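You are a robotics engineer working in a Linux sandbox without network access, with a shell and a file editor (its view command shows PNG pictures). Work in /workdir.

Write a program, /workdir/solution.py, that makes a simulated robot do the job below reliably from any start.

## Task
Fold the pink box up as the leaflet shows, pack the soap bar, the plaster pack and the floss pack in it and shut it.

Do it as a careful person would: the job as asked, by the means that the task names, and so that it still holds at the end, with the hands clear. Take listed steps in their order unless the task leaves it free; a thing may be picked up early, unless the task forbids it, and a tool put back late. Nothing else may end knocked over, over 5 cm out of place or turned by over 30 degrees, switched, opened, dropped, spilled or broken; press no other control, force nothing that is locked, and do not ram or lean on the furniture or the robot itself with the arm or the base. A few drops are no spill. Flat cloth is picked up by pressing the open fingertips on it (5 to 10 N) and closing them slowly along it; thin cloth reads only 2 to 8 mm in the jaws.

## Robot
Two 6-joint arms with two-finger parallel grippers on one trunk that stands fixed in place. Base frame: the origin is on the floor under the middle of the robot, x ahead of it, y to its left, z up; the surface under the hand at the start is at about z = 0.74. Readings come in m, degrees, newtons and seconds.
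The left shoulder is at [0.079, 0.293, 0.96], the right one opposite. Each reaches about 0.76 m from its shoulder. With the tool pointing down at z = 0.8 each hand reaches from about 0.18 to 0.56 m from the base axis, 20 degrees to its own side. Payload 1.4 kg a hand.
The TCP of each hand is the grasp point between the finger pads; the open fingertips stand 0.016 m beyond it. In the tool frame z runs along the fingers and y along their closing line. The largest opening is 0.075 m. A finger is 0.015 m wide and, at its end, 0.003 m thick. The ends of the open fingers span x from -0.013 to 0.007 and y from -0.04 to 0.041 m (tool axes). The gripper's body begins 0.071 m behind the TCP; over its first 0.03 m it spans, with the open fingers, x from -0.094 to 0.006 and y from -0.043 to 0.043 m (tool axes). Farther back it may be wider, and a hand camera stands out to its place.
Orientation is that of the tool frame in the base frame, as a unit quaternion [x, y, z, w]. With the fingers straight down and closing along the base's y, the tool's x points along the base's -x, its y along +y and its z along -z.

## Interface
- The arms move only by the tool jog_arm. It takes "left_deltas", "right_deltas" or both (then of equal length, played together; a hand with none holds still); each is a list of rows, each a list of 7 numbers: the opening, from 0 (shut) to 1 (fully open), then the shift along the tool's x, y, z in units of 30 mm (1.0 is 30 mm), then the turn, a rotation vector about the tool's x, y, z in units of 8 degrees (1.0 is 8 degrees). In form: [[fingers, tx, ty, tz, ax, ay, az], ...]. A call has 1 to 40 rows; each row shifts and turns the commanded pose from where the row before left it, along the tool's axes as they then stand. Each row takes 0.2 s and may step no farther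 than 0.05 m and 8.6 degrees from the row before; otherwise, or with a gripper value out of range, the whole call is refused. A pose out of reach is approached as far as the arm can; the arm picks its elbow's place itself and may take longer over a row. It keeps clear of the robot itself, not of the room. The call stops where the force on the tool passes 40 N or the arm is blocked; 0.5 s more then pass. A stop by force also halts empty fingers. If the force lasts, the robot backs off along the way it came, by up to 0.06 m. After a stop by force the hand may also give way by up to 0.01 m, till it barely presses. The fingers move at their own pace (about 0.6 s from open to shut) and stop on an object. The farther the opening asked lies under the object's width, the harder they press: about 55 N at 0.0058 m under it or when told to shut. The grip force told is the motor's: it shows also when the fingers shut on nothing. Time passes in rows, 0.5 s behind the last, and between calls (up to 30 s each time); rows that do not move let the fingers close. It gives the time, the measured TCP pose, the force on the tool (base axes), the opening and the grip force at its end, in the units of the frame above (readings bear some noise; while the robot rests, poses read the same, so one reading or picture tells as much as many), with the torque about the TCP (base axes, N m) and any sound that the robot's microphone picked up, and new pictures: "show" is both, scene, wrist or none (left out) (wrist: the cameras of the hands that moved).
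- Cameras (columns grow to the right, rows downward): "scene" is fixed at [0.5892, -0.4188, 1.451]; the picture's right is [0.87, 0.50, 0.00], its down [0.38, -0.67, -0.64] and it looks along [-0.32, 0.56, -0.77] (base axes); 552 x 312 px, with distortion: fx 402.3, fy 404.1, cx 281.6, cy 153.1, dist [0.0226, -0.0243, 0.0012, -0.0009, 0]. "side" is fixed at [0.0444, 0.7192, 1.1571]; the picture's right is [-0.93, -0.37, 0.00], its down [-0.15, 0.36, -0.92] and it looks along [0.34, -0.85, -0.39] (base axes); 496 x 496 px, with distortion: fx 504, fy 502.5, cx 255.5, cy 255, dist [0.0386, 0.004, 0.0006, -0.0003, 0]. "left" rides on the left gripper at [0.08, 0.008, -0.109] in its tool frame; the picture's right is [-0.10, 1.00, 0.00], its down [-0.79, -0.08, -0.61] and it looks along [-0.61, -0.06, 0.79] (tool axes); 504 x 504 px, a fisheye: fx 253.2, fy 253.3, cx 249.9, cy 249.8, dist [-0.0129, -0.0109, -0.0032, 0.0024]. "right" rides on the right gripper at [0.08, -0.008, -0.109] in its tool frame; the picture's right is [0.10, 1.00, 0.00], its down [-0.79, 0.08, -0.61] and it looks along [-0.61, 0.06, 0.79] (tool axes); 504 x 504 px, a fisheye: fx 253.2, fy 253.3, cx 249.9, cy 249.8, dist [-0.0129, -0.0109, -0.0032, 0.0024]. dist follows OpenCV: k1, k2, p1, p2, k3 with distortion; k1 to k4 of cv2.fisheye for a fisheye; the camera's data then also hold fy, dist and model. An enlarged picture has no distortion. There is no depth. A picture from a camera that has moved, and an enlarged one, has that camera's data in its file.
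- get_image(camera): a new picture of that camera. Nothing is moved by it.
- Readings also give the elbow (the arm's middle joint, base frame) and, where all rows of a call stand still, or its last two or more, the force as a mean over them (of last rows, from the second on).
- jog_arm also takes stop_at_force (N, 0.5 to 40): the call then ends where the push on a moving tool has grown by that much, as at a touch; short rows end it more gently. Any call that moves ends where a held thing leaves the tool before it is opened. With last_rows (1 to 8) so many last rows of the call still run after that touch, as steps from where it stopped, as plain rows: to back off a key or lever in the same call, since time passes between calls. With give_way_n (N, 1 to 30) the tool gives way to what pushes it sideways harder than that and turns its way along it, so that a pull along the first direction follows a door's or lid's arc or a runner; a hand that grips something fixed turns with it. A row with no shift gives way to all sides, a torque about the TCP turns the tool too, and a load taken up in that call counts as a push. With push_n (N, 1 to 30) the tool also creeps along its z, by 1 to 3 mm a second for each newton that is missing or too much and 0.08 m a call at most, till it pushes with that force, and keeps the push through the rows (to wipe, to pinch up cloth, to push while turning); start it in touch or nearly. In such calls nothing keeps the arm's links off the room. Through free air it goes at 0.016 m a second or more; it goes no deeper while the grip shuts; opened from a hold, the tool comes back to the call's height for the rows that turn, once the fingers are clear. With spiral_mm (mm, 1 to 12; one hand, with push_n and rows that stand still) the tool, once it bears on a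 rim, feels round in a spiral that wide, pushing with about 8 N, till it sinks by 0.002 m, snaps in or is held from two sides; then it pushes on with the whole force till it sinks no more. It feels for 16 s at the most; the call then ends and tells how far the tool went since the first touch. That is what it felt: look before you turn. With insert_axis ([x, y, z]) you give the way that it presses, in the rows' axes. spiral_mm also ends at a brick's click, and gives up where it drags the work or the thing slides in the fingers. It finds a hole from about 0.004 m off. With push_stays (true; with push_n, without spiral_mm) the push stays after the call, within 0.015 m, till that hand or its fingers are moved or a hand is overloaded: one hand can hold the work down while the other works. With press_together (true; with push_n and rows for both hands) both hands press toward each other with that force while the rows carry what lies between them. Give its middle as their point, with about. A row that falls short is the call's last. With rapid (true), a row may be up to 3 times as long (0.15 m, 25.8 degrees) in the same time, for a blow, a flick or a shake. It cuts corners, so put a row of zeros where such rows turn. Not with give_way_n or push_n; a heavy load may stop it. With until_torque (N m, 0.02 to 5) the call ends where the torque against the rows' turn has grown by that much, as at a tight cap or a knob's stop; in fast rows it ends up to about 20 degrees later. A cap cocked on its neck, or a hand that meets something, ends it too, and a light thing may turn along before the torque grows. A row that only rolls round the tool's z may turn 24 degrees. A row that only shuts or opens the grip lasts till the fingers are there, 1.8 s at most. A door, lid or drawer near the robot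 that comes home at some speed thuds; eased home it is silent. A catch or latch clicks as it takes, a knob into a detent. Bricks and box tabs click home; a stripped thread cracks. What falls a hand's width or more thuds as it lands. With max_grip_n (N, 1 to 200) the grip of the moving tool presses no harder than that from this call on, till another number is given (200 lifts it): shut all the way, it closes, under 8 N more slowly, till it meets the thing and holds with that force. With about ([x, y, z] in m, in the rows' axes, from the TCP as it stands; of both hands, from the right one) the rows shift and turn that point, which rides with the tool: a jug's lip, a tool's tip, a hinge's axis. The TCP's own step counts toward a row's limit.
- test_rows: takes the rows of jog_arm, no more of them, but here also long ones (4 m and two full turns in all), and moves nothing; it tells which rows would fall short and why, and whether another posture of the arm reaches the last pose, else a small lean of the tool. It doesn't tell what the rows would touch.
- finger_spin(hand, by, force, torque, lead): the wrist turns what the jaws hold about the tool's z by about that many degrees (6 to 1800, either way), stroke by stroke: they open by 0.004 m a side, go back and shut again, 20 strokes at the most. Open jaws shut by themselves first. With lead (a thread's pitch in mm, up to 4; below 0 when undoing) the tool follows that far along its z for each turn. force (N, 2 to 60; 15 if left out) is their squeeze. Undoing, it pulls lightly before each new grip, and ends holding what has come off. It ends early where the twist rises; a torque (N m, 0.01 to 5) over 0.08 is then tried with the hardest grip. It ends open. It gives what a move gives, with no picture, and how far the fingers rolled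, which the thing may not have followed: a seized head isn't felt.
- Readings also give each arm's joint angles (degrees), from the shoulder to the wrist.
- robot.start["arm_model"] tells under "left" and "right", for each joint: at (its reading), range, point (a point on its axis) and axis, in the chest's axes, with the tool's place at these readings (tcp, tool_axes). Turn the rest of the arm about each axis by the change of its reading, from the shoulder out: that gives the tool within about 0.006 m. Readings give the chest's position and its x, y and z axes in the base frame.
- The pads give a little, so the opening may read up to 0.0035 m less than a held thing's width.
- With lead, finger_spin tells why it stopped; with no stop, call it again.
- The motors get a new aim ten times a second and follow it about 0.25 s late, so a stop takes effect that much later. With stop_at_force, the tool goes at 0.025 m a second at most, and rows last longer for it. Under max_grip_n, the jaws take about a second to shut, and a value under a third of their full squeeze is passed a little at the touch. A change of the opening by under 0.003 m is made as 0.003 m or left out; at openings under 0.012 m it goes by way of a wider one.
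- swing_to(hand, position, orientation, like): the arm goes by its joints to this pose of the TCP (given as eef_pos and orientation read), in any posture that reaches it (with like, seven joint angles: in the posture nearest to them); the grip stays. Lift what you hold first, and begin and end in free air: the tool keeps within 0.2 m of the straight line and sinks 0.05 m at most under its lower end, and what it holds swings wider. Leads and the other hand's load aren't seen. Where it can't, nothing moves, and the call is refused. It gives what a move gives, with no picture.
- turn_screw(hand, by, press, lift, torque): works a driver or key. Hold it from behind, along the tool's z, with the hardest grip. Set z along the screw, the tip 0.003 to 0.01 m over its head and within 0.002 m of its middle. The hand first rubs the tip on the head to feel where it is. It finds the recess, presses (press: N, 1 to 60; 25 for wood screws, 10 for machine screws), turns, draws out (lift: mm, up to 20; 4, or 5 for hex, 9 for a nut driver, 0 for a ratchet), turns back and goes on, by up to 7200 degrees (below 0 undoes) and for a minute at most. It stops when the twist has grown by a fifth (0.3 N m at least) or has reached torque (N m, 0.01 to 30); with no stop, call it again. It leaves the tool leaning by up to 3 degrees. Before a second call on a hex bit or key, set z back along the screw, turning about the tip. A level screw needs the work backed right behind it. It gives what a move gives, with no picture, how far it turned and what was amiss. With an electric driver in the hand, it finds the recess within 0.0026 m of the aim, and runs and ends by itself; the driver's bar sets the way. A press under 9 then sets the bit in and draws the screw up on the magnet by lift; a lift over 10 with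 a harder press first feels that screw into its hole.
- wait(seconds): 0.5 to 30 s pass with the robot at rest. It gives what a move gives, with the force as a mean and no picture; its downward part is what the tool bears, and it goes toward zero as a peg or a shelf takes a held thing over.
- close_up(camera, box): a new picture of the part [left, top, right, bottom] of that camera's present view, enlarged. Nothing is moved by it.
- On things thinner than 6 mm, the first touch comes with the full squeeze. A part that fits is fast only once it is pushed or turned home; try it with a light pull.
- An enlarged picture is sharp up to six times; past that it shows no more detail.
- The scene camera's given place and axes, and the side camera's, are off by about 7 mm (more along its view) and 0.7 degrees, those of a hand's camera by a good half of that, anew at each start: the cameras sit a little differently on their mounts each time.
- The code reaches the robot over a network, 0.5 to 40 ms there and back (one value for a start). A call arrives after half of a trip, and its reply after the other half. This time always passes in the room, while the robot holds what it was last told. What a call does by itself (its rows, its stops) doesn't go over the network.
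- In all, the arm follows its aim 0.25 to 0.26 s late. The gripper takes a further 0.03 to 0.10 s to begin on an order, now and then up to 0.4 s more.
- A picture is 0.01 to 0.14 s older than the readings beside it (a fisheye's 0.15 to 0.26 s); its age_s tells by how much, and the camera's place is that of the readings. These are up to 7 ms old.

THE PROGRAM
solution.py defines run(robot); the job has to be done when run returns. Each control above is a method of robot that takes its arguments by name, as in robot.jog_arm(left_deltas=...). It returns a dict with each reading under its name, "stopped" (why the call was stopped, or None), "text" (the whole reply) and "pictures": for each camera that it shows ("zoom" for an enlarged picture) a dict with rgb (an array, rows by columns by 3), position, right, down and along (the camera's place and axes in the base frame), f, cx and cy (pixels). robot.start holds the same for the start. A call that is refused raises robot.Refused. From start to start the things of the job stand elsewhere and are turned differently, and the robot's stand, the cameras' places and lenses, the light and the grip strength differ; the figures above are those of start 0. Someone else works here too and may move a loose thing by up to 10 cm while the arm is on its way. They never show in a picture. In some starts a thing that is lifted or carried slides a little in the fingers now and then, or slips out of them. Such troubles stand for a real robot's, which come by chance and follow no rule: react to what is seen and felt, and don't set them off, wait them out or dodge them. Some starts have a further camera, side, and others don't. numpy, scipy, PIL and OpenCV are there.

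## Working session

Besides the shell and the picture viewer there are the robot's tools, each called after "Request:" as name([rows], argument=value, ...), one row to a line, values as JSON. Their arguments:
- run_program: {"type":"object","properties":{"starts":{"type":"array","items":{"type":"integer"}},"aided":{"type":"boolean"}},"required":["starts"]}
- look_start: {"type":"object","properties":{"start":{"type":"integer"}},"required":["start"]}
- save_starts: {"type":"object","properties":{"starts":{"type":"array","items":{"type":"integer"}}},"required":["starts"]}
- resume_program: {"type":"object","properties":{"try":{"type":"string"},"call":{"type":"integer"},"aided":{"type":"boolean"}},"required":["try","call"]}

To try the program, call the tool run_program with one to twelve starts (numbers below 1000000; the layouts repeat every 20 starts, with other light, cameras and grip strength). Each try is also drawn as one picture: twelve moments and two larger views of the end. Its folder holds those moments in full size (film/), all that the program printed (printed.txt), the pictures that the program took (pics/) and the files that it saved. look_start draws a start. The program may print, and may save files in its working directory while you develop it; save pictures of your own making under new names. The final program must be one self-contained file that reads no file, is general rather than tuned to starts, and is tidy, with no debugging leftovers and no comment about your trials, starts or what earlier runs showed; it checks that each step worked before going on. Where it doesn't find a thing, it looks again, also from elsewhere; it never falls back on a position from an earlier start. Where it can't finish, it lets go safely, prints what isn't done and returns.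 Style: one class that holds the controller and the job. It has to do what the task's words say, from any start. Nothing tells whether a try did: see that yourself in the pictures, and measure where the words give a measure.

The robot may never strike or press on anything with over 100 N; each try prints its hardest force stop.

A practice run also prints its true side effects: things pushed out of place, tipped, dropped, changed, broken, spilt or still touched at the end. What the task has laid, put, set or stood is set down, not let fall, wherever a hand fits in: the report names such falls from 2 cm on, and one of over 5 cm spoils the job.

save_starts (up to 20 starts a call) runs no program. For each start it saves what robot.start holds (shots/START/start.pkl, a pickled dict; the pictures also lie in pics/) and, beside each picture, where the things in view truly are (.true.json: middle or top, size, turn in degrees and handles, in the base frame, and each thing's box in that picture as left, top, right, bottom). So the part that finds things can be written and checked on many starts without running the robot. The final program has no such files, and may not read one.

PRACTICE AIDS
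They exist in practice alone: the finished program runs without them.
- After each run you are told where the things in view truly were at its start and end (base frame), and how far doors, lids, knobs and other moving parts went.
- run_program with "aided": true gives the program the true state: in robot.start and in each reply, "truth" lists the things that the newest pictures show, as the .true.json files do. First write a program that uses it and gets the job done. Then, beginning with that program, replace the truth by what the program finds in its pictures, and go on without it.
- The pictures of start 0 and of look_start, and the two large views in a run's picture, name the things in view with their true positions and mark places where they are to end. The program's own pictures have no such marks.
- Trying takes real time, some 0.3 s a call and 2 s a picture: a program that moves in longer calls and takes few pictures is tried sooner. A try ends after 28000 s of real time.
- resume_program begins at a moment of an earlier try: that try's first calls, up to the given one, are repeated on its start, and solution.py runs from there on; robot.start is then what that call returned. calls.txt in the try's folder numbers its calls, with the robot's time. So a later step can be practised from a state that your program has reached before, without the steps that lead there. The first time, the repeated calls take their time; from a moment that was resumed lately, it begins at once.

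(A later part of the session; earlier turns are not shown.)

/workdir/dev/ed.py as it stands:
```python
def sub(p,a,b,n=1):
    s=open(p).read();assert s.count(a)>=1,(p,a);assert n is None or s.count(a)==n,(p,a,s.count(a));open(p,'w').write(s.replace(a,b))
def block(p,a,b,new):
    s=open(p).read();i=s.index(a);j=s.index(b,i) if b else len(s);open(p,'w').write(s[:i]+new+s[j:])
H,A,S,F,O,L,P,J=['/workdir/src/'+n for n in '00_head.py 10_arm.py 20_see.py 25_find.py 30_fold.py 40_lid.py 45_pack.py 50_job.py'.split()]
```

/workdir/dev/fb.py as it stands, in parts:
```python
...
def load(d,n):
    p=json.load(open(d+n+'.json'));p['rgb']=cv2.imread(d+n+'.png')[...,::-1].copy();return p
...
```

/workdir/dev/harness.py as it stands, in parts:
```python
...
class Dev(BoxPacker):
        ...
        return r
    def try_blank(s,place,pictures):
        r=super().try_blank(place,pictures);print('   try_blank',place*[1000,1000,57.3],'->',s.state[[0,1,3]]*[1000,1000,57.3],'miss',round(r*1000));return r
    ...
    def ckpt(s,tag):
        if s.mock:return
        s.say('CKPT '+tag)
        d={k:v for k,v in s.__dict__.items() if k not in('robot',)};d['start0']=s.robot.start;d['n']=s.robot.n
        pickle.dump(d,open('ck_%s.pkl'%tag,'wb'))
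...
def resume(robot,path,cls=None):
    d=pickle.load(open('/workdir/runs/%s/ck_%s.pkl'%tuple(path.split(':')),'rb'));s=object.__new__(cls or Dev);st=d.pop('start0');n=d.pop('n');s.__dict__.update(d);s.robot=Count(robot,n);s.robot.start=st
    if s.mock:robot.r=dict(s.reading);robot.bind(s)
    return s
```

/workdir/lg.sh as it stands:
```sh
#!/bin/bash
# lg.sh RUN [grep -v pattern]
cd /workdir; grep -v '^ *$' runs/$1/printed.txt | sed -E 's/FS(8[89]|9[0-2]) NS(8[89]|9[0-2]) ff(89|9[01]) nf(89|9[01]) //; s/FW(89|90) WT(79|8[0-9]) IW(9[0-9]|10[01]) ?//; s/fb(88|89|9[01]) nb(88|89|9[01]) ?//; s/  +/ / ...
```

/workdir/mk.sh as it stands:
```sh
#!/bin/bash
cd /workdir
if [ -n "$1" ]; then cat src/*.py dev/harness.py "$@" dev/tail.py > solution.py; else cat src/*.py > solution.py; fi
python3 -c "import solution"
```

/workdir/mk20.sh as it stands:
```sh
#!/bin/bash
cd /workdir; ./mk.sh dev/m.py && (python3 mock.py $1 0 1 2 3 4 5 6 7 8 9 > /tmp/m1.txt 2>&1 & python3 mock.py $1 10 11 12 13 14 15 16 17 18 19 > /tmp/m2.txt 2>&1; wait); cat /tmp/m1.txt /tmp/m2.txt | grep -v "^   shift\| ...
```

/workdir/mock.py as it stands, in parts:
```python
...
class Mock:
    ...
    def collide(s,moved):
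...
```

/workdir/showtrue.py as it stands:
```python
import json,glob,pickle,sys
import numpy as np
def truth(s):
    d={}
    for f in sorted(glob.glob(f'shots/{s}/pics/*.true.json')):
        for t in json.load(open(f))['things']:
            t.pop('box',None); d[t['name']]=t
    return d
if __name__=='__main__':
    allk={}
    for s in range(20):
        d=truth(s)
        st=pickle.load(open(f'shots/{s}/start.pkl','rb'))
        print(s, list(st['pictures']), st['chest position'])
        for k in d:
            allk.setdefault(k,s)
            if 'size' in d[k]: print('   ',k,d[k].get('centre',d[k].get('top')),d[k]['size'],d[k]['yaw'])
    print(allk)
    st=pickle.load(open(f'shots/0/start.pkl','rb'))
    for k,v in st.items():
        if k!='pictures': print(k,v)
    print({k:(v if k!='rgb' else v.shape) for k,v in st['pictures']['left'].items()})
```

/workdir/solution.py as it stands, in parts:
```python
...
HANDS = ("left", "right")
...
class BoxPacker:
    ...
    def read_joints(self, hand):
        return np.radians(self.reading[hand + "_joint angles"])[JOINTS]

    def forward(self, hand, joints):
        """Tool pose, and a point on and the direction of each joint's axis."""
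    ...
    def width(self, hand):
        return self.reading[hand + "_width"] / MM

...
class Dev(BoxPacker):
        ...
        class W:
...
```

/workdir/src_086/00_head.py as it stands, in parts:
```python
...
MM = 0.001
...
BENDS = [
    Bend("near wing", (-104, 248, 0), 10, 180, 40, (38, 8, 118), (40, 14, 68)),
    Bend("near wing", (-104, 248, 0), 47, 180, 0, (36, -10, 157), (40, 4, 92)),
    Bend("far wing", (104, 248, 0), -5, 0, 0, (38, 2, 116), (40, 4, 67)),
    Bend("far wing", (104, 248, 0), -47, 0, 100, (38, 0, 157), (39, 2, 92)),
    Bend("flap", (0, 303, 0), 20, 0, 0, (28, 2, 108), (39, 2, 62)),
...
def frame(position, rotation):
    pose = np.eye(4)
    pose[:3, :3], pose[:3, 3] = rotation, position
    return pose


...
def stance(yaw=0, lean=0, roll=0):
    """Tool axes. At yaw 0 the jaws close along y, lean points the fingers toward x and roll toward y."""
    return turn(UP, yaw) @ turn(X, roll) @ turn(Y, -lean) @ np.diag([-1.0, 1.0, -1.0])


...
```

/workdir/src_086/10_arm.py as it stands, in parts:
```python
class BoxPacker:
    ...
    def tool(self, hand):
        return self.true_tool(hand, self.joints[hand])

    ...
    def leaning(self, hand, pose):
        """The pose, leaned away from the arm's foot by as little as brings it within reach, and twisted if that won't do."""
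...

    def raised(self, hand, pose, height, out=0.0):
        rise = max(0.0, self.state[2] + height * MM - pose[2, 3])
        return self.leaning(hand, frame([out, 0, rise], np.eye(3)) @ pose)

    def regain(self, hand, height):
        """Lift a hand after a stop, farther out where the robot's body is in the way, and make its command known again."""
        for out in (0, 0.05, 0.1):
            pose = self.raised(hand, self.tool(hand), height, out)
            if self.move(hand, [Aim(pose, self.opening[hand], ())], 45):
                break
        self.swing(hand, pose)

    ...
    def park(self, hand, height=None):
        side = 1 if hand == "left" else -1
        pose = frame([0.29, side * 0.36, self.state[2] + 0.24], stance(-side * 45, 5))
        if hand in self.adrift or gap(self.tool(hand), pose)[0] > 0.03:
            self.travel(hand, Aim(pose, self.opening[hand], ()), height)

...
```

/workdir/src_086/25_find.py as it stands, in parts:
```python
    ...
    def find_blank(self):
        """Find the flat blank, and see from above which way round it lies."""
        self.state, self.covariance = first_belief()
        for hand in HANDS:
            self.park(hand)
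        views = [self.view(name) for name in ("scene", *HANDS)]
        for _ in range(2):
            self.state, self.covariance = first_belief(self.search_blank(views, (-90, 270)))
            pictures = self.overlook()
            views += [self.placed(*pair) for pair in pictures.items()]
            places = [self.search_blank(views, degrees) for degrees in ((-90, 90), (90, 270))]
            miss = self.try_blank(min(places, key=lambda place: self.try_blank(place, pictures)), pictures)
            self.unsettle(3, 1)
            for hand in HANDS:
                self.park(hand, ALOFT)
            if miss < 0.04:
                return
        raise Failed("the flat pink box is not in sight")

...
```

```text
truly, at the end (base frame, m): pink box middle [0.413, -0.05, 0.741], turned 0.0 degrees; soap bar middle [0.602, 0.194, 0.75], turned -98.0 degrees; pink box inside top [0.413, -0.048, 0.743], turned 0.0 degrees; plaster pack middle [0.596, 0.064, 0.749], turned -96.0 degrees; floss pack middle [0.607, -0.034, 0.749], turned -93.0 degrees; thread guard middle [0.337, -0.387, 0.762], turned 0.0 degrees; thread guard middle [0.337, -0.473, 0.762], turned 0.0 degrees; guard board middle [0.38, -0.43, 0.752], turned -90.0 degrees; thread guard middle [0.423, -0.387, 0.756], turned 0.0 degrees; thread guard middle [0.423, -0.473, 0.756], turned 0.0 degrees; pink box lid flap middle [0.412, 0.254, 0.741], turned to 0.0 degrees (shut 90.0, open 0.0); pink box left lid wing middle [0.312, 0.16, 0.741], turned to 0.0 degrees (shut 90.0, open 0.0); pink box inner wall middle [0.413, -0.212, 0.741], turned to 0.0 degrees (shut 90.0, open 0.0); pink box left front ear middle [0.302, -0.158, 0.741], turned to -0.0 degrees (shut 90.0, open 0.0); pink box wall top middle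 [0.413, -0.184, 0.741], turned to -0.0 degrees (shut 90.0, open 0.0); pink box lid middle [0.413, 0.157, 0.741], turned to 0.0 degrees (shut 90.0, open 0.0)
truly, parts that move: pink box left lid wing turns from 90 (shut) to 0 (open) degrees: 0 at the start, 0 to 0 on the way, 0 at the end; pink box left side turns from 90 (shut) to 0 (open) degrees: 0 at the start, 0 to 0 on the way, 0 at the end; pink box left front ear turns from 90 (shut) to 0 (open) degrees: -0 at the start, -0 to -0 on the way, -0 at the end; pink box left back ear turns from 90 (shut) to 0 (open) degrees: 0 at the start, 0 to 0 on the way, 0 at the end; pink box lid turns from 90 (shut) to 0 (open) degrees: 0 at the start, 0 to 0 on the way, 0 at the end; pink box lid flap turns from 90 (shut) to 0 (open) degrees: 0 at the start, 0 to 0 on the way, 0 at the end; pink box back wall turns from 90 (shut) to 0 (open) degrees: -0 at the start, -0 to -0 on the way, -0 at the end; pink box front wall turns from 90 (shut) to 0 (open) degrees: -0 at the start, -0 to -0 on the way, -0 at the end
                                                                                                                                                                                                                                                                                                                                                                                                                                                                                                                                                                                                                                                                                                                                                                                                                                                                                                                                                                                                                                                                                                                                                                                                                                                                                                                                                                        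                                                                                                                                                                                                                                  
Traceback (most recent call last):
  File "solution.py", line 2076, in run
    try: _run(robot)
         ~~~~^^^^^^^
  File "solution.py", line 2071, in run
    s=fresh(robot);s.truth(robot.start);go(s)
                                        ~~^^^
  File "solution.py", line 2062, in go
    if not s.attempt(*f,s.tries):print('NOT DONE',n);return
           ~~~~~~~~~^^^^^^^^^^^^
  File "solution.py", line 2002, in attempt
    if r:s.ckpt(s.TAGS[step.__name__])
         ~~~~~~^^^^^^^^^^^^^^^^^^^^^^^
  File "solution.py", line 2044, in ckpt
    pickle.dump(d,open('ck_%s.pkl'%tag,'wb'))
    ~~~~~~~~~~~^^^^^^^^^^^^^^^^^^^^^^^^^^^^^^
_pickle.PicklingError: Can't pickle <class '<run_path>.Bend'>: import of module '<run_path>' failed

start 151: the program crashed; ended at 98 s after 64 calls; force stops 0; side effects: none; picture: runs/086_start151/film.png
truly, at the start (base frame, m): pink box middle [0.471, 0.019, 0.741], turned 14.0 degrees; soap bar middle [0.65, 0.125, 0.75], turned -75.0 degrees; pink box inside top [0.471, 0.021, 0.743], turned 14.0 degrees; plaster pack middle [0.661, -0.05, 0.749], turned -90.0 degrees; floss pack middle [0.617, -0.254, 0.749], turned 51.0 degrees; pink box left lid wing middle [0.322, 0.199, 0.741], turned to 0.0 degrees (shut 90.0, open 0.0); pink box left back ear middle [0.338, 0.095, 0.741], turned to 0.0 degrees (shut 90.0, open 0.0); pink box lid middle [0.421, 0.22, 0.741], turned to 0.0 degrees (shut 90.0, open 0.0); pink box back wall middle [0.445, 0.122, 0.741], turned to -0.0 degrees (shut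 90.0, open 0.0); pink box left front ear middle [0.389, -0.112, 0.741], turned to -0.0 degrees (shut 90.0, open 0.0); pink box lid flap middle [0.398, 0.314, 0.741], turned to 0.0 degrees (shut 90.0, open 0.0); pink box left side middle [0.363, -0.008, 0.741], turned to 0.0 degrees (shut 90.0, open 0.0); pink box right lid wing middle [0.518, 0.248, 0.741], turned to 0.0 degrees (shut 90.0, open 0.0); pink box right back ear middle [0.553, 0.148, 0.741], turned to 0.0 degrees (shut 90.0, open 0.0); pink box front wall middle [0.497, -0.084, 0.741], turned to -0.0 degrees (shut 90.0, open 0.0); pink box wall top middle [0.504, -0.111, 0.741], turned to -0.0 degrees (shut 90.0, open 0.0)
truly, at the end (base frame, m): pink box middle [0.471, 0.019, 0.741], turned 14.0 degrees; soap bar middle [0.65, 0.125, 0.75], turned -75.0 degrees; pink box inside top [0.471, 0.021, 0.743], turned 14.0 degrees; plaster pack middle [0.661, -0.05, 0.749], turned -90.0 degrees; floss pack middle [0.617, -0.254, 0.749], turned 51.0 degrees; pink box lid flap middle [0.398, 0.314, 0.741], turned to 0.0 degrees (shut 90.0, open 0.0); thread guard middle [0.387, -0.487, 0.762], turned 0.0 degrees; pink box left lid wing middle [0.322, 0.199, 0.741], turned to 0.0 degrees (shut 90.0, open 0.0); pink box lid middle [0.421, 0.22, 0.741], turned to 0.0 degrees (shut 90.0, open 0.0); thread guard middle [0.473, -0.487, 0.756], turned 0.0 degrees; thread guard middle [0.387, -0.573, 0.762], turned 0.0 degrees; guard board middle [0.43, -0.53, 0.752], turned -90.0 degrees; pink box right lid wing middle [0.518, 0.248, 0.741], turned to 0.0 degrees (shut 90.0, open 0.0); thread guard middle [0.473, -0.573, 0.756], turned 0.0 degrees; pink box left back ear middle [0.338, 0.095, 0.741], turned to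 0.0 degrees (shut 90.0, open 0.0); pink box left front ear middle [0.389, -0.112, 0.741], turned to -0.0 degrees (shut 90.0, open 0.0)
truly, parts that move: pink box left lid wing turns from 90 (shut) to 0 (open) degrees: 0 at the start, 0 to 0 on the way, 0 at the end; pink box left back ear turns from 90 (shut) to 0 (open) degrees: 0 at the start, 0 to 0 on the way, 0 at the end; pink box lid turns from 90 (shut) to 0 (open) degrees: 0 at the start, 0 to 0 on the way, 0 at the end; pink box back wall turns from 90 (shut) to 0 (open) degrees: -0 at the start, -0 to -0 on the way, -0 at the end; pink box left front ear turns from 90 (shut) to 0 (open) degrees: -0 at the start, -0 to -0 on the way, -0 at the end; pink box lid flap turns from 90 (shut) to 0 (open) degrees: 0 at the start, 0 to 0 on the way, 0 at the end; pink box left side turns from 90 (shut) to 0 (open) degrees: 0 at the start, 0 to 0 on the way, 0 at the end; pink box right lid wing turns from 90 (shut) to 0 (open) degrees: 0 at the start, 0 to 0 on the way, 0 at the end
                                                                                                                                                                                                                                                                                                                                                                                                                                                                                                                                                                                                                                                                                                                                                                                                                                                                                                                                                                                                                                                                                                                                                                                                                                                                                                                                                                                              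                                                                                                                                                                                                            
Traceback (most recent call last):
  File "solution.py", line 2076, in run
    try: _run(robot)
         ~~~~^^^^^^^
  File "solution.py", line 2071, in run
    s=fresh(robot);s.truth(robot.start);go(s)
                                        ~~^^^
  File "solution.py", line 2062, in go
    if not s.attempt(*f,s.tries):print('NOT DONE',n);return
           ~~~~~~~~~^^^^^^^^^^^^
  File "solution.py", line 2002, in attempt
    if r:s.ckpt(s.TAGS[step.__name__])
         ~~~~~~^^^^^^^^^^^^^^^^^^^^^^^
  File "solution.py", line 2044, in ckpt
    pickle.dump(d,open('ck_%s.pkl'%tag,'wb'))
    ~~~~~~~~~~~^^^^^^^^^^^^^^^^^^^^^^^^^^^^^^
_pickle.PicklingError: Can't pickle <class '<run_path>.Bend'>: import of module '<run_path>' failed

start 153: the program crashed; ended at 100 s after 64 calls; force stops 0; side effects: none; picture: runs/086_start153/film.png
truly, at the start (base frame, m): pink box middle [0.444, -0.187, 0.741], turned 15.0 degrees; soap bar middle [0.65, 0.018, 0.75], turned -101.0 degrees; pink box inside top [0.444, -0.185, 0.743], turned 15.0 degrees; plaster pack middle [0.644, 0.134, 0.749], turned 22.0 degrees; floss pack middle [0.633, -0.109, 0.749], turned -99.0 degrees; pink box left side middle [0.337, -0.217, 0.741], turned to 0.0 degrees (shut 90.0, open 0.0); pink box left back ear middle [0.309, -0.115, 0.741], turned to 0.0 degrees (shut 90.0, open 0.0); pink box back wall middle [0.416, -0.085, 0.741], turned to -0.0 degrees (shut 90.0, open 0.0); pink box left front ear middle [0.366, -0.32, 0.741], turned to -0.0 degrees (shut 90.0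, open 0.0); pink box front wall middle [0.472, -0.29, 0.741], turned to -0.0 degrees (shut 90.0, open 0.0); pink box wall top middle [0.48, -0.316, 0.741], turned to -0.0 degrees (shut 90.0, open 0.0); pink box left lid wing middle [0.291, -0.011, 0.741], turned to 0.0 degrees (shut 90.0, open 0.0); pink box lid middle [0.389, 0.013, 0.741], turned to -0.0 degrees (shut 90.0, open 0.0); pink box right side middle [0.551, -0.158, 0.741], turned to 0.0 degrees (shut 90.0, open 0.0); pink box inner wall middle [0.487, -0.343, 0.741], turned to -0.0 degrees (shut 90.0, open 0.0); pink box right back ear middle [0.523, -0.056, 0.741], turned to 0.0 degrees (shut 90.0, open 0.0)
truly, at the end (base frame, m): pink box middle [0.444, -0.187, 0.741], turned 15.0 degrees; soap bar middle [0.65, 0.018, 0.75], turned -101.0 degrees; pink box inside top [0.444, -0.185, 0.743], turned 15.0 degrees; plaster pack middle [0.644, 0.134, 0.749], turned 22.0 degrees; floss pack middle [0.633, -0.109, 0.749], turned -99.0 degrees; pink box left front ear middle [0.366, -0.32, 0.741], turned to -0.0 degrees (shut 90.0, open 0.0); pink box left side middle [0.337, -0.217, 0.741], turned to 0.0 degrees (shut 90.0, open 0.0); thread guard middle [0.387, -0.537, 0.762], turned 0.0 degrees; pink box wall top middle [0.48, -0.316, 0.741], turned to -0.0 degrees (shut 90.0, open 0.0); pink box front wall middle [0.472, -0.29, 0.741], turned to -0.0 degrees (shut 90.0, open 0.0); pink box inner wall middle [0.487, -0.343, 0.741], turned to -0.0 degrees (shut 90.0, open 0.0); thread guard middle [0.473, -0.537, 0.756], turned 0.0 degrees; pink box left back ear middle [0.309, -0.115, 0.741], turned to 0.0 degrees (shut 90.0, open 0.0); guard board middle [0.43, -0.58, 0.752], turned -90.0 degrees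; thread guard middle [0.387, -0.623, 0.762], turned 0.0 degrees; pink box lid flap middle [0.363, 0.106, 0.741], turned to 0.0 degrees (shut 90.0, open 0.0)
truly, parts that move: pink box left side turns from 90 (shut) to 0 (open) degrees: 0 at the start, 0 to 0 on the way, 0 at the end; pink box left back ear turns from 90 (shut) to 0 (open) degrees: 0 at the start, 0 to 0 on the way, 0 at the end; pink box back wall turns from 90 (shut) to 0 (open) degrees: -0 at the start, -0 to -0 on the way, -0 at the end; pink box left front ear turns from 90 (shut) to 0 (open) degrees: -0 at the start, -0 to -0 on the way, -0 at the end; pink box front wall turns from 90 (shut) to 0 (open) degrees: -0 at the start, -0 to -0 on the way, -0 at the end; pink box wall top turns from 90 (shut) to 0 (open) degrees: -0 at the start, -0 to -0 on the way, -0 at the end; pink box left lid wing turns from 90 (shut) to 0 (open) degrees: 0 at the start, 0 to 0 on the way, 0 at the end; pink box lid turns from 90 (shut) to 0 (open) degrees: -0 at the start, -0 to -0 on the way, -0 at the end
                                                                                                                                                                                                                                                                                                                                                                                                                                                                                                                                                                                                                                                                                                                                                                                                                                                                                                                                                                                                                                                                                                                                                                                                                                                                                                                                                                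                                                                                                                                                                                                                                          
Traceback (most recent call last):
  File "solution.py", line 2076, in run
    try: _run(robot)
         ~~~~^^^^^^^
  File "solution.py", line 2071, in run
    s=fresh(robot);s.truth(robot.start);go(s)
                                        ~~^^^
  File "solution.py", line 2062, in go
    if not s.attempt(*f,s.tries):print('NOT DONE',n);return
           ~~~~~~~~~^^^^^^^^^^^^
  File "solution.py", line 2002, in attempt
    if r:s.ckpt(s.TAGS[step.__name__])
         ~~~~~~^^^^^^^^^^^^^^^^^^^^^^^
  File "solution.py", line 2044, in ckpt
    pickle.dump(d,open('ck_%s.pkl'%tag,'wb'))
    ~~~~~~~~~~~^^^^^^^^^^^^^^^^^^^^^^^^^^^^^^
_pickle.PicklingError: Can't pickle <class '<run_path>.Bend'>: import of module '<run_path>' failed

start 154: the program crashed; ended at 96 s after 64 calls; force stops 0; side effects: none; picture: runs/086_start154/film.png
truly, at the start (base frame, m): pink box middle [0.302, -0.099, 0.741], turned -3.0 degrees; soap bar middle [0.496, 0.018, 0.75], turned -110.0 degrees; pink box inside top [0.302, -0.097, 0.743], turned -3.0 degrees; plaster pack middle [0.5, -0.128, 0.749], turned -101.0 degrees; floss pack middle [0.496, -0.24, 0.749], turned -105.0 degrees; pink box front wall middle [0.296, -0.205, 0.741], turned to -0.0 degrees (shut 90.0, open 0.0); pink box wall top middle [0.294, -0.232, 0.741], turned to -0.0 degrees (shut 90.0, open 0.0); pink box back wall middle [0.309, 0.008, 0.741], turned to -0.0 degrees (shut 90.0, open 0.0); pink box inner wall middle [0.292, -0.26, 0.741], turned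 to 0.0 degrees (shut 90.0, open 0.0); pink box lid middle [0.315, 0.108, 0.741], turned to 0.0 degrees (shut 90.0, open 0.0); pink box right front ear middle [0.406, -0.213, 0.741], turned to -0.0 degrees (shut 90.0, open 0.0); pink box left back ear middle [0.198, 0.014, 0.741], turned to 0.0 degrees (shut 90.0, open 0.0); pink box left lid wing middle [0.214, 0.118, 0.741], turned to 0.0 degrees (shut 90.0, open 0.0); pink box right side middle [0.413, -0.105, 0.741], turned to 0.0 degrees (shut 90.0, open 0.0); pink box left front ear middle [0.185, -0.199, 0.741], turned to -0.0 degrees (shut 90.0, open 0.0); pink box right lid wing middle [0.416, 0.105, 0.741], turned to 0.0 degrees (shut 90.0, open 0.0)
truly, at the end (base frame, m): pink box middle [0.302, -0.099, 0.741], turned -3.0 degrees; soap bar middle [0.496, 0.018, 0.75], turned -110.0 degrees; pink box inside top [0.302, -0.097, 0.743], turned -3.0 degrees; plaster pack middle [0.5, -0.128, 0.749], turned -101.0 degrees; floss pack middle [0.496, -0.24, 0.749], turned -105.0 degrees; pink box inner wall middle [0.292, -0.26, 0.741], turned to 0.0 degrees (shut 90.0, open 0.0); pink box wall top middle [0.294, -0.232, 0.741], turned to -0.0 degrees (shut 90.0, open 0.0); teal t-shirt middle [0.395, 0.513, 0.762], its own corners (two of the hem, then the upper outer ends) [[0.339, 0.467, 0.756], [0.342, 0.499, 0.741], [0.398, 0.484, 0.741], [0.341, 0.616, 0.741]], the middle of its top edge [0.429, 0.528, 0.744], 23% lying open; pink box front wall middle [0.296, -0.205, 0.741], turned to -0.0 degrees (shut 90.0, open 0.0); thread guard middle [0.323, -0.537, 0.756], turned 0.0 degrees; pink box lid flap middle [0.321, 0.205, 0.741], turned to 0.0 degrees (shut 90.0, open 0.0); thread guard middle [0.237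, -0.537, 0.762], turned 0.0 degrees; pink box right front ear middle [0.406, -0.213, 0.741], turned to -0.0 degrees (shut 90.0, open 0.0); pink box left front ear middle [0.185, -0.199, 0.741], turned to -0.0 degrees (shut 90.0, open 0.0); spare wheel middle [0.44, -0.52, 0.752], turned 0.0 degrees; guard board middle [0.28, -0.58, 0.752], turned -90.0 degrees
truly, parts that move: pink box front wall turns from 90 (shut) to 0 (open) degrees: -0 at the start, -0 to -0 on the way, -0 at the end; pink box wall top turns from 90 (shut) to 0 (open) degrees: -0 at the start, -0 to -0 on the way, -0 at the end; pink box back wall turns from 90 (shut) to 0 (open) degrees: -0 at the start, -0 to -0 on the way, -0 at the end; pink box inner wall turns from 90 (shut) to 0 (open) degrees: 0 at the start, 0 to 0 on the way, 0 at the end; pink box lid turns from 90 (shut) to 0 (open) degrees: 0 at the start, 0 to 0 on the way, 0 at the end; pink box right front ear turns from 90 (shut) to 0 (open) degrees: -0 at the start, -0 to -0 on the way, -0 at the end; pink box left back ear turns from 90 (shut) to 0 (open) degrees: 0 at the start, 0 to 0 on the way, 0 at the end; pink box left lid wing turns from 90 (shut) to 0 (open) degrees: 0 at the start, 0 to 0 on the way, 0 at the end
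                                                                                                                                                                                                                                                                                                                                                                                                                                                                                                                                                                                                                                                                                                                                                                                                                                                                                                                                                                                                                                                                                                                                                                                                                                                                                                                                                                                                                                                                                                                                                                                                          
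Traceback (most recent call last):
  File "solution.py", line 2076, in run
    try: _run(robot)
         ~~~~^^^^^^^
  File "solution.py", line 2071, in run
    s=fresh(robot);s.truth(robot.start);go(s)
                                        ~~^^^
  File "solution.py", line 2062, in go
    if not s.attempt(*f,s.tries):print('NOT DONE',n);return
           ~~~~~~~~~^^^^^^^^^^^^
  File "solution.py", line 2002, in attempt
    if r:s.ckpt(s.TAGS[step.__name__])
         ~~~~~~^^^^^^^^^^^^^^^^^^^^^^^
  File "solution.py", line 2044, in ckpt
    pickle.dump(d,open('ck_%s.pkl'%tag,'wb'))
    ~~~~~~~~~~~^^^^^^^^^^^^^^^^^^^^^^^^^^^^^^
_pickle.PicklingError: Can't pickle <class '<run_path>.Bend'>: import of module '<run_path>' failed

start 155: the program crashed; ended at 100 s after 64 calls; force stops 0; side effects: none; picture: runs/086_start155/film.png
truly, at the start (base frame, m): pink box middle [0.427, -0.083, 0.741], turned 4.0 degrees; soap bar middle [0.649, 0.071, 0.75], turned -92.0 degrees; pink box inside top [0.427, -0.081, 0.743], turned 4.0 degrees; plaster pack middle [0.625, -0.111, 0.749], turned -117.0 degrees; floss pack middle [0.577, -0.261, 0.749], turned -77.0 degrees; pink box left front ear middle [0.324, -0.197, 0.741], turned to -0.0 degrees (shut 90.0, open 0.0); pink box left back ear middle [0.309, 0.015, 0.741], turned to 0.0 degrees (shut 90.0, open 0.0); pink box left lid wing middle [0.312, 0.12, 0.741], turned to 0.0 degrees (shut 90.0, open 0.0); pink box left side middle [0.316, -0.09, 0.741], turned to 0.0 degrees (shut 90.0, open 0.0); pink box front wall middle [0.434, -0.189, 0.741], turned to -0.0 degrees (shut 90.0, open 0.0); pink box back wall middle [0.42, 0.023, 0.741], turned to -0.0 degrees (shut 90.0, open 0.0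); pink box wall top middle [0.436, -0.216, 0.741], turned to -0.0 degrees (shut 90.0, open 0.0); pink box lid middle [0.413, 0.124, 0.741], turned to 0.0 degrees (shut 90.0, open 0.0); pink box inner wall middle [0.438, -0.244, 0.741], turned to 0.0 degrees (shut 90.0, open 0.0); pink box lid flap middle [0.406, 0.22, 0.741], turned to 0.0 degrees (shut 90.0, open 0.0); pink box right front ear middle [0.545, -0.182, 0.741], turned to -0.0 degrees (shut 90.0, open 0.0)
truly, at the end (base frame, m): pink box middle [0.427, -0.083, 0.741], turned 4.0 degrees; soap bar middle [0.649, 0.071, 0.75], turned -92.0 degrees; pink box inside top [0.427, -0.081, 0.743], turned 4.0 degrees; plaster pack middle [0.625, -0.111, 0.749], turned -117.0 degrees; floss pack middle [0.577, -0.261, 0.749], turned -77.0 degrees; pink box left front ear middle [0.324, -0.197, 0.741], turned to -0.0 degrees (shut 90.0, open 0.0); pink box lid flap middle [0.406, 0.22, 0.741], turned to 0.0 degrees (shut 90.0, open 0.0); thread guard middle [0.387, -0.537, 0.762], turned 0.0 degrees; pink box inner wall middle [0.438, -0.244, 0.741], turned to 0.0 degrees (shut 90.0, open 0.0); pink box wall top middle [0.436, -0.216, 0.741], turned to -0.0 degrees (shut 90.0, open 0.0); pink box front wall middle [0.434, -0.189, 0.741], turned to -0.0 degrees (shut 90.0, open 0.0); pink box left lid wing middle [0.312, 0.12, 0.741], turned to 0.0 degrees (shut 90.0, open 0.0); thread guard middle [0.473, -0.537, 0.756], turned 0.0 degrees; guard board middle [0.43, -0.58, 0.752], turned -90.0 degrees; pink box lid middle [0.413, 0.124, 0.741], turned to 0.0 degrees (shut 90.0, open 0.0); thread guard middle [0.387, -0.623, 0.762], turned 0.0 degrees
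truly, parts that move: pink box left front ear turns from 90 (shut) to 0 (open) degrees: -0 at the start, -0 to -0 on the way, -0 at the end; pink box left back ear turns from 90 (shut) to 0 (open) degrees: 0 at the start, 0 to 0 on the way, 0 at the end; pink box left lid wing turns from 90 (shut) to 0 (open) degrees: 0 at the start, 0 to 0 on the way, 0 at the end; pink box left side turns from 90 (shut) to 0 (open) degrees: 0 at the start, 0 to 0 on the way, 0 at the end; pink box front wall turns from 90 (shut) to 0 (open) degrees: -0 at the start, -0 to -0 on the way, -0 at the end; pink box back wall turns from 90 (shut) to 0 (open) degrees: -0 at the start, -0 to -0 on the way, -0 at the end; pink box wall top turns from 90 (shut) to 0 (open) degrees: -0 at the start, -0 to -0 on the way, -0 at the end; pink box lid turns from 90 (shut) to 0 (open) degrees: 0 at the start, 0 to 0 on the way, 0 at the end
                                                                                                                                                                                                                                                                                                                                                                                                                                                                                                                                                                                                                                                                                                                                                                                                                                                                                                                                                                                                                                                                                                                                                                                                                                                                                                                                                                                                                                                                                                                                  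                                                                        
Traceback (most recent call last):
  File "solution.py", line 2076, in run
    try: _run(robot)
         ~~~~^^^^^^^
  File "solution.py", line 2071, in run
    s=fresh(robot);s.truth(robot.start);go(s)
                                        ~~^^^
  File "solution.py", line 2062, in go
    if not s.attempt(*f,s.tries):print('NOT DONE',n);return
           ~~~~~~~~~^^^^^^^^^^^^
  File "solution.py", line 2002, in attempt
    if r:s.ckpt(s.TAGS[step.__name__])
         ~~~~~~^^^^^^^^^^^^^^^^^^^^^^^
  File "solution.py", line 2044, in ckpt
    pickle.dump(d,open('ck_%s.pkl'%tag,'wb'))
    ~~~~~~~~~~~^^^^^^^^^^^^^^^^^^^^^^^^^^^^^^
_pickle.PicklingError: Can't pickle <class '<run_path>.Bend'>: import of module '<run_path>' failed

start 156: the program crashed; ended at 98 s after 64 calls; force stops 0; side effects: none; picture: runs/086_start156/film.png
truly, at the start (base frame, m): pink box middle [0.351, 0.019, 0.741], turned 18.0 degrees; soap bar middle [0.552, 0.071, 0.75], turned -108.0 degrees; pink box inside top [0.351, 0.021, 0.743], turned 18.0 degrees; plaster pack middle [0.556, -0.09, 0.749], turned -88.0 degrees; floss pack middle [0.468, -0.211, 0.749], turned -110.0 degrees; pink box back wall middle [0.319, 0.121, 0.741], turned to -0.0 degrees (shut 90.0, open 0.0); pink box lid middle [0.288, 0.217, 0.741], turned to -0.0 degrees (shut 90.0, open 0.0); pink box left back ear middle [0.213, 0.086, 0.741], turned to 0.0 degrees (shut 90.0, open 0.0); pink box right back ear middle [0.425, 0.154, 0.741], turned to 0.0 degrees (shut 90.0, open 0.0); pink box left lid wing middle [0.191, 0.189, 0.741], turned to 0.0 degrees (shut 90.0, open 0.0); pink box inner wall middle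 [0.401, -0.135, 0.741], turned to -0.0 degrees (shut 90.0, open 0.0); pink box wall top middle [0.392, -0.108, 0.741], turned to -0.0 degrees (shut 90.0, open 0.0); pink box left front ear middle [0.278, -0.117, 0.741], turned to -0.0 degrees (shut 90.0, open 0.0); pink box right lid wing middle [0.383, 0.251, 0.741], turned to 0.0 degrees (shut 90.0, open 0.0); pink box front wall middle [0.384, -0.082, 0.741], turned to -0.0 degrees (shut 90.0, open 0.0); pink box left side middle [0.245, -0.015, 0.741], turned to 0.0 degrees (shut 90.0, open 0.0)
truly, at the end (base frame, m): pink box middle [0.351, 0.019, 0.741], turned 18.0 degrees; soap bar middle [0.552, 0.071, 0.75], turned -108.0 degrees; pink box inside top [0.351, 0.021, 0.743], turned 18.0 degrees; plaster pack middle [0.556, -0.09, 0.749], turned -88.0 degrees; floss pack middle [0.468, -0.211, 0.749], turned -110.0 degrees; pink box lid flap middle [0.259, 0.309, 0.741], turned to 0.0 degrees (shut 90.0, open 0.0); thread guard middle [0.287, -0.487, 0.762], turned 0.0 degrees; thread guard middle [0.373, -0.487, 0.756], turned 0.0 degrees; pink box lid middle [0.288, 0.217, 0.741], turned to -0.0 degrees (shut 90.0, open 0.0); pink box right lid wing middle [0.383, 0.251, 0.741], turned to 0.0 degrees (shut 90.0, open 0.0); guard board middle [0.33, -0.53, 0.752], turned -90.0 degrees; thread guard middle [0.287, -0.573, 0.762], turned 0.0 degrees; pink box left lid wing middle [0.191, 0.189, 0.741], turned to 0.0 degrees (shut 90.0, open 0.0); thread guard middle [0.373, -0.573, 0.756], turned 0.0 degrees; spare wheel middle [0.49, -0.47, 0.752], turned 0.0 degrees; teal t-shirt middle [0.445, 0.563, 0.762], its own corners (two of the hem, then the upper outer ends) [[0.389, 0.517, 0.756], [0.392,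 0.549, 0.741], [0.448, 0.534, 0.741], [0.391, 0.666, 0.741]], the middle of its top edge [0.479, 0.578, 0.744], 23% lying open
truly, parts that move: pink box back wall turns from 90 (shut) to 0 (open) degrees: -0 at the start, -0 to -0 on the way, -0 at the end; pink box lid turns from 90 (shut) to 0 (open) degrees: -0 at the start, -0 to -0 on the way, -0 at the end; pink box left back ear turns from 90 (shut) to 0 (open) degrees: 0 at the start, 0 to 0 on the way, 0 at the end; pink box right back ear turns from 90 (shut) to 0 (open) degrees: 0 at the start, 0 to 0 on the way, 0 at the end; pink box left lid wing turns from 90 (shut) to 0 (open) degrees: 0 at the start, 0 to 0 on the way, 0 at the end; pink box inner wall turns from 90 (shut) to 0 (open) degrees: -0 at the start, -0 to -0 on the way, -0 at the end; pink box wall top turns from 90 (shut) to 0 (open) degrees: -0 at the start, -0 to -0 on the way, -0 at the end; pink box left front ear turns from 90 (shut) to 0 (open) degrees: -0 at the start, -0 to -0 on the way, -0 at the end
                                                                                                                                                                                                                                                                                                                                                                                                                                                                                                                                                                                                                                                                                                                                                                                                                                                                                                                                                                                                                                                                                                                                                                                                                                                                                                                                                                                         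                                                                                                                                                                                                                 
Traceback (most recent call last):
  File "solution.py", line 2076, in run
    try: _run(robot)
         ~~~~^^^^^^^
  File "solution.py", line 2071, in run
    s=fresh(robot);s.truth(robot.start);go(s)
                                        ~~^^^
  File "solution.py", line 2062, in go
    if not s.attempt(*f,s.tries):print('NOT DONE',n);return
           ~~~~~~~~~^^^^^^^^^^^^
  File "solution.py", line 2002, in attempt
    if r:s.ckpt(s.TAGS[step.__name__])
         ~~~~~~^^^^^^^^^^^^^^^^^^^^^^^
  File "solution.py", line 2044, in ckpt
    pickle.dump(d,open('ck_%s.pkl'%tag,'wb'))
    ~~~~~~~~~~~^^^^^^^^^^^^^^^^^^^^^^^^^^^^^^
_pickle.PicklingError: Can't pickle <class '<run_path>.Bend'>: import of module '<run_path>' failed
```

```bash
cd /workdir; cat > /tmp/e3.py <<'EOF'
exec(open('dev/ed.py').read())
D='dev/harness.py'
sub(D,"d['start0']=s.robot.start;","d['strokes']=[BENDS.index(b) for b in s.strokes];d['start0']=s.robot.start;")
sub(D,"s.__dict__.update(d);s.robot=Count","s.__dict__.update(d);s.strokes=[BENDS[i] for i in d.get('strokes',range(5))];s.robot=Count")
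EOF
python3 /tmp/e3.py; for r in 124 141 145 146 148 149 151 153 154 155 156; do echo $r $(grep try_blank runs/086_start$r/printed.txt | head -2 | sed 's/try_blank//; s/\[[^]]*\] ->//') $(grep -c MISHAP runs/086_start$r/printed.txt); done; W=200 ./lg.sh 086_start142 | head -14 | cut -c1-220
```

```text
124 [480.6 -3.9 9.8] miss 3 [440.8 131.7 191.4] miss 27 0
141 [ 259.4 -103.3 -17.7] miss 43 [296.6 33.1 161. ] miss 1 0
145 [324.2 -13.2 8. ] miss 2 [319. 126.8 188.9] miss 44 0
146 [285.6 84.1 23.1] miss 3 [290.6 167.8 193.5] miss 117 0
148 [387.9 66.4 -5.4] miss 2 [410.1 201.4 178.6] miss 24 0
149 [418.7 -47. 1.3] miss 3 [414.5 95.1 184.2] miss 45 0
151 [473.5 16.6 14.5] miss 1 [426.6 162.5 196.4] miss 32 0
153 [ 446.3 -186.5 13.9] miss 2 [390.5 -51.8 199.7] miss 29 0
154 [300.2 -99.3 -4.6] miss 2 [317.8 48.6 177.7] miss 55 0
155 [429.3 -81.1 2.3] miss 2 [414.7 66. 187.4] miss 48 0
156 [351.5 17. 17. ] miss 2 [302.3 151.7 199.1] miss 31 0
 try_blank [304. -168. 6.] -> [310.1 -177.5 6.4] miss 2
 try_blank [292. -32. 186.] -> [291.9 -23.5 189.5] miss 47
 try_blank [304. -168. 6.] -> [310.1 -177.5 6.4] miss 2
 look #19 left calibrate: m[0] err[5.9 -4.6 0. ] -0.1 hand[2.6 1.5 -5.4]
 look #22 left calibrate: m[0] err[4.2 -3.7 0. ] -0.0 hand[0.1 0.4 -1.1]
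 43.7 #23 calibrate: L[-47.7 -16.9 55.6] w74.9 g0 F[0 0 0] box(304 -175 6.0 t0) left hand out of reach, approached as far as the arm can: row 4 (row 4: the arm would meet the other arm; short by 0.005
 43.7 #23 MISHAP Failed ['set_up', 'calibrate', 'travel']: box(304 -175 6.0 t0) left hand out of reach, approached as far as the arm can: row 4 (row 4: the arm would meet the other arm; short by 0.005
Mishap: the left hand has not got to where it was sent.
 45.5 #25 let_go: L[-47.2 -18.3 56. ] w74.9 g0 F[0 1 0] box(304 -175 6.0 t0) left hand out of reach, approached as far as the arm can: row 1 (row 1: the arm would meet the other arm; short by 0.012 m 
 46.9 #27 let_go: L[-47.6 -18.5 56.1] w74.9 g0 F[0 0 0] box(304 -175 6.0 t0) left hand out of reach, approached as far as the arm can: row 1 (row 1: the arm would meet the other arm; short by 0.014 m 
 50.7 #31 regain: L[-55.1 -27.5 118.6] w74.9 g0 F[-2 3 -1] box(304 -175 6.0 t0) left hand out of reach, approached as far as the arm can: row 2 (row 2: the arm would meet the other arm; short by 0.007
 51.4 #32 regain: L[-55.7 -27.7 119.2] w74.9 g0 F[0 1 0] box(304 -175 6.0 t0) left hand out of reach, approached as far as the arm can: row 1 (row 1: the arm would meet the other arm; short by 0.039 m
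 52.2 #33 regain: L[-55.8 -27.6 119.2] w74.9 g0 F[0 0 -1] box(304 -175 6.0 t0) left hand out of reach, approached as far as the arm can: row 1 (row 1: the arm would meet the other arm; short by 0.036 
Mishap: it found no way there; nothing moved.
```

```bash
cd /workdir; cat > dev/arms.py <<'EOF'
import numpy as np
from itertools import product
def hand_points(half):
    blocks = [(-18, 7, half + 5, -1, 16), (-33, 7, half + 8, -18, -1), (-48, 7, half + 14, -30, -18), (-62, 7, half + 19, -42, -30),
                  (-94, 7, max(half + 24, 43), -86, -42), (-75, -13, 31, -190, -86), (-90, 5, 55, -250, -190), (-15, 110, 27, -141, -97)]
    return np.vstack([list(product(np.linspace(x0,x1,4),np.linspace(-y,y,3),np.linspace(z0,z1,3))) for x0,x1,y,z0,z1 in blocks])/1000
def parts(s,h,q,w):
    T,P,A=s.forward(h,q)
    return {'hand':hand_points(w/2)@T[:3,:3].T+T[:3,3],'upper':np.linspace(P[1],P[2],10),'fore':np.linspace(P[2],P[3],12),'wrist':np.vstack([np.linspace(P[3],P[4],4),np.linspace(P[4],P[5],3)])}
def gaps(s,Q,W):
    a,b=(parts(s,h,Q[h],W[h]) for h in('left','right'))
    return {i[0]+j[0]:round(1000*np.sqrt(((a[i][:,None]-b[j])**2).sum(-1).min())) for i in a for j in b}
EOF
cat > dev/two3.py <<'EOF'
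import pickle,sys,glob,numpy as np
sys.path[:0]=['/workdir','/workdir/dev']
from solution import *
from arms import *
ck=pickle.load(open('runs/085_start135/ck_back.pkl','rb'));s=object.__new__(BoxPacker);s.__dict__.update(ck)
def rd(run):
    f=open('runs/%s/jogs.pkl'%run,'rb');R=[]
    while True:
        try:R.append(pickle.load(f))
        except EOFError:return R
def G(d):
    s.reading=d['reading'];return gaps(s,{h:s.read_joints(h) for h in HANDS},{h:s.width(h) for h in HANDS})
for run,ns in (('086_start142',(23,31)),('085_start135',(512,)),('085_start133',(608,)),('085_start131',(495,535)),('085_start126',(501,))):
    for d in rd(run):
        if d['n'] in ns:print(run,d['n'],{k:v for k,v in G(d).items() if v<190})
best={}
for run in ('085_start120','085_start121','085_start127','085_start137','085_start135'):
    for d in rd(run):
        if d['ok']:
            for k,v in G(d).items():
                if v<best.get(k,(999,))[0]:best[k]=(v,run[-3:],d['n'],d['who'])
print({k:v for k,v in best.items() if v[0]<220})
EOF
python3 dev/two3.py; grep -n "def jog_arm" -A32 mock.py | cut -c1-200 | head -50
```

```text
086_start142 23 {'hh': 43, 'hu': 142, 'hf': 185, 'hw': 150, 'fh': 110, 'wh': 60, 'ww': 171}
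086_start142 31 {'hh': 47, 'hu': 128, 'hf': 159, 'hw': 149, 'fh': 121, 'wh': 60, 'ww': 163}
085_start135 512 {'hh': 93, 'hu': 153, 'hf': 124, 'hw': 139, 'wh': 173, 'wu': 183, 'wf': 148}
085_start133 608 {'hh': 100, 'hu': 149, 'hf': 126, 'hw': 140, 'wh': 172, 'wu': 186, 'wf': 146}
085_start131 495 {'hh': 84, 'hu': 164, 'hf': 106, 'hw': 118, 'wh': 184, 'wu': 181, 'wf': 152}
085_start131 535 {'hh': 93, 'hu': 152, 'hf': 123, 'hw': 136, 'wh': 174, 'wu': 182, 'wf': 147}
085_start126 501 {'hh': 60, 'hu': 146, 'hf': 105, 'hw': 107, 'wh': 143, 'wf': 140, 'ww': 182}
{'hh': (4, '121', 105, 'overfold'), 'hu': (153, '135', 514, 'jaws'), 'hf': (63, '135', 596, 'fold_lid'), 'hw': (43, '121', 372, 'hook_inner_wall'), 'uh': (162, '121', 488, 'fold_lid'), 'uw': (212, '121', 488, 'fold_lid'), 'fh': (62, '121', 548, 'fold_lid'), 'fu': (208, '135', 514, 'jaws'), 'ff': (153, '121', 548, 'fold_lid'), 'fw': (142, '121', 546, 'fold_lid'), 'wh': (52, '135', 374, 'hook_inner_wall'), 'wu': (183, '135', 514, 'jaws'), 'wf': (145, '135', 596, 'fold_lid'), 'ww': (125, '121', 546, 'fold_lid')}
66:    def jog_arm(s,left_deltas=None,right_deltas=None,**k):
67-        import solution as S
68-        r=dict(s.r);r['pictures']={};D={h:v for h,v in(('left',left_deltas),('right',right_deltas)) if v}
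69-        for i in range(len(next(iter(D.values())))):
70-            for h in D:
71-                w=D[h][i]
72-                assert np.linalg.norm(w[1:4])*.03<=0.05 and np.linalg.norm(w[4:])*8<=8.6 and 0<=w[0]<=1,w
73-                s.P[h]=s.P[h]@S.nudge(np.r_[np.array(w[1:4])*.03,np.radians(w[4:])*8]);q=s.job.inverse(h,s.P[h],s.q[h])
74-                if s.job.joint_room(h,q)<0: print('MOCK: limit',s.tag,h,s.P[h][:3,3]*1000,None if q is None else np.degrees(q))
75-                if q is not None:s.q[h]=q
76-                if not(k.get('max_grip_n',200)<200 or s.__dict__.get('hold'+h)):s.w[h]=w[0]*75
77-                if 'max_grip_n' in k:
78-                    s.__dict__['hold'+h]=k['max_grip_n']<200
79-                    s.w[h]=s.w[h]-8 if k['max_grip_n']<200 else w[0]*75
80-                r[h+'_width']=s.w[h]/1000
81-            s.t+=.2
82-            if s.check:s.collide(D)
83-        for h in D:r[h+'_eef_pos']=s.P[h][:3,3].tolist();r[h+'_orientation']=Rot.from_matrix(s.P[h][:3,:3]).as_quat().tolist();r[h+'_joint angles']=np.insert(np.degrees(s.q[h]),2,0).tolist()
84-        s.t+=.5;r['time']=s.t;r['stopped']=None;s.r=r;return r
85-    def swing_to(s,hand,position,orientation,like):
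86-        import solution as S
87-        h=hand;s.P[h]=S.frame(position,Rot.from_quat(orientation).as_matrix());s.q[h]=np.radians(like)[S.JOINTS];r=dict(s.r)
88-        r[h+'_eef_pos']=position;r[h+'_orientation']=orientation;r[h+'_joint angles']=like;s.r=r;return r
89-    def wait(s,seconds): s.t+=seconds;return s.r
90-    def get_image(s,camera):
91-        p=dict(s.start['pictures'][camera]);p['rgb']=p['rgb']*0+100;return {'pictures':{camera:p},'text':'','stopped':None}
92-    def close_up(s,camera,box): return {'pictures':{'zoom':s.get_image(camera)['pictures'][camera]}}
93-def job(n,cls='Dev'):
94-    import solution as S
95-    return S.fresh(Mock(n),getattr(S,cls))
96-if __name__=='__main__':
97-    import solution as S
98-    S.COMPLIANCE=S.COMPLIANCE*0
```

```bash
cd /workdir; cat > /tmp/e4.py <<'EOF'
exec(open('dev/ed.py').read())
sub(A,'''        pose = frame([0.29, side * 0.36, self.state[2] + 0.24], stance(-side * 45, 5))
''','''        aside = side * np.clip(side * self.state[1] + 0.34, 0.39, 0.52)
        pose = frame([0.29, aside, self.state[2] + 0.24], stance(-side * 45, 5))
''')
sub(A,'''    def raised(self, hand, pose, height, out=0.0):
        rise = max(0.0, self.state[2] + height * MM - pose[2, 3])
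        return self.leaning(hand, frame([out, 0, rise], np.eye(3)) @ pose)
''','''    def raised(self, hand, pose, height, out=0.0, aside=0.0):
        rise = max(0.0, self.state[2] + height * MM - pose[2, 3])
        return self.leaning(hand, frame([out, aside if hand == "left" else -aside, rise], np.eye(3)) @ pose)
''')
sub(A,'''        """Lift a hand after a stop, farther out where the robot's body is in the way, and make its command known again."""
        for out in (0, 0.05, 0.1):
            pose = self.raised(hand, self.tool(hand), height, out)
''','''        """Lift a hand after a stop, away from the robot's body or the other arm if need be, and make its command known again."""
        for out, aside in ((0, 0), (0.05, 0), (0.03, 0.06), (0.1, 0), (0.05, 0.15)):
            pose = self.raised(hand, self.tool(hand), height, out, aside)
''')
sub(F,"if miss < 0.04:","if miss < 0.02:")
sub('mock.py',"            if s.check:s.collide(D)\n","""            if s.check:s.collide(D)
            import sys;sys.path.insert(0,'dev');import arms
            g=arms.gaps(s.job,s.q,s.w);pk=any(abs(s.P[h][2,3]-.98)<.01 and abs(s.P[h][0,3]-.29)<.01 and h not in D for h in s.P)
            M=s.__dict__.setdefault('near',{})
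            if pk:
                for key,v in(('hh',g['hh']),('wh',min(g['wh'],g['hw'])),('fh',min(g['fh'],g['hf'])),('uh',min(g['uh'],g['hu']))):
                    if v<M.get(key,(999,))[0]:M[key]=(v,s.tag)
""")
open('dev/m3.py','w').write(open('dev/m.py').read().rstrip('\n')+"\n    print(robot.near,end='')\n")
EOF
python3 /tmp/e4.py; ./mk.sh dev/m3.py; cat mk20.sh; ./mk20.sh - 2>&1 | sed -e 's/ [DS] [^{M]*//' | cut -c1-220 | tail -50
```

```text
#!/bin/bash
cd /workdir; ./mk.sh dev/m.py && (python3 mock.py $1 0 1 2 3 4 5 6 7 8 9 > /tmp/m1.txt 2>&1 & python3 mock.py $1 10 11 12 13 14 15 16 17 18 19 > /tmp/m2.txt 2>&1; wait); cat /tmp/m1.txt /tmp/m2.txt | grep -v "^   shift\|^   drag" | sed "s/  near:.*//; s/   shift to.*//; s/   drag .*//" | grep -v '^FAILED\|^$' | tr -d '\n' | sed 's/start /\n/g; s/  */ /g' | cut -c1-330

0
1
2
3
4
5
6
7
8
9
10
11
12
13MOCK: limit w left [544.4 36.2 833.8] [ 25.5 70.6 27. 70.1 67. -60.7] D pl(629 164 2) mock time 638
14
15
16
17
18
19
```

```bash
cd /workdir; cat dev/m3.py > /tmp/m_new.py; cp dev/m.py dev/m_old.py; cp /tmp/m_new.py dev/m.py; ./mk20.sh - > /dev/null 2>&1; cat /tmp/m1.txt /tmp/m2.txt | grep -o "{'hh.*}" | tr -d "'" | nl -v0 | cut -c1-170
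```

```text
     0	{hh: (208, calibrate), wh: (229, calibrate), fh: (283, calibrate), uh: (235, calibrate)}
     1	{hh: (148, go_over), wh: (178, put_in), fh: (211, put_in), uh: (205, put_in)}
     2	{hh: (190, calibrate), wh: (200, calibrate), fh: (219, calibrate), uh: (140, calibrate)}
     3	{hh: (192, calibrate), wh: (203, calibrate), fh: (260, calibrate), uh: (214, calibrate)}
     4	{hh: (126, put_in), wh: (183, put_in), fh: (210, put_in), uh: (227, put_in)}
     5	{hh: (140, park), wh: (175, put_in), fh: (207, park), uh: (213, put_in)}
     6	{hh: (150, park), wh: (179, put_in), fh: (212, put_in), uh: (216, calibrate)}
     7	{hh: (165, park), wh: (199, put_in), fh: (232, put_in), uh: (239, put_in)}
     8	{hh: (140, park), wh: (174, put_in), fh: (206, park), uh: (212, put_in)}
     9	{hh: (140, park), wh: (175, put_in), fh: (207, park), uh: (213, put_in)}
    10	{hh: (165, calibrate), wh: (194, calibrate), fh: (241, calibrate), uh: (262, calibrate)}
    11	{hh: (191, put_in), wh: (249, put_in), fh: (267, put_in), uh: (284, put_in)}
    12	{hh: (150, park), wh: (179, put_in), fh: (212, put_in), uh: (221, put_in)}
    13	{hh: (124, put_in), wh: (163, put_in), fh: (189, park), uh: (213, park)}
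    14	{hh: (183, calibrate), wh: (208, calibrate), fh: (262, park), uh: (180, calibrate)}
    15	{hh: (184, calibrate), wh: (222, calibrate), fh: (251, calibrate), uh: (283, calibrate)}
    16	{hh: (196, drag_blank), wh: (225, drag_blank), fh: (266, drag_blank), uh: (269, park)}
    17	{hh: (206, park), wh: (241, calibrate), fh: (271, park), uh: (255, calibrate)}
    18	{hh: (140, park), wh: (173, put_in), fh: (206, park), uh: (212, put_in)}
    19	{hh: (145, park), wh: (178, put_in), fh: (211, park), uh: (215, put_in)}
```

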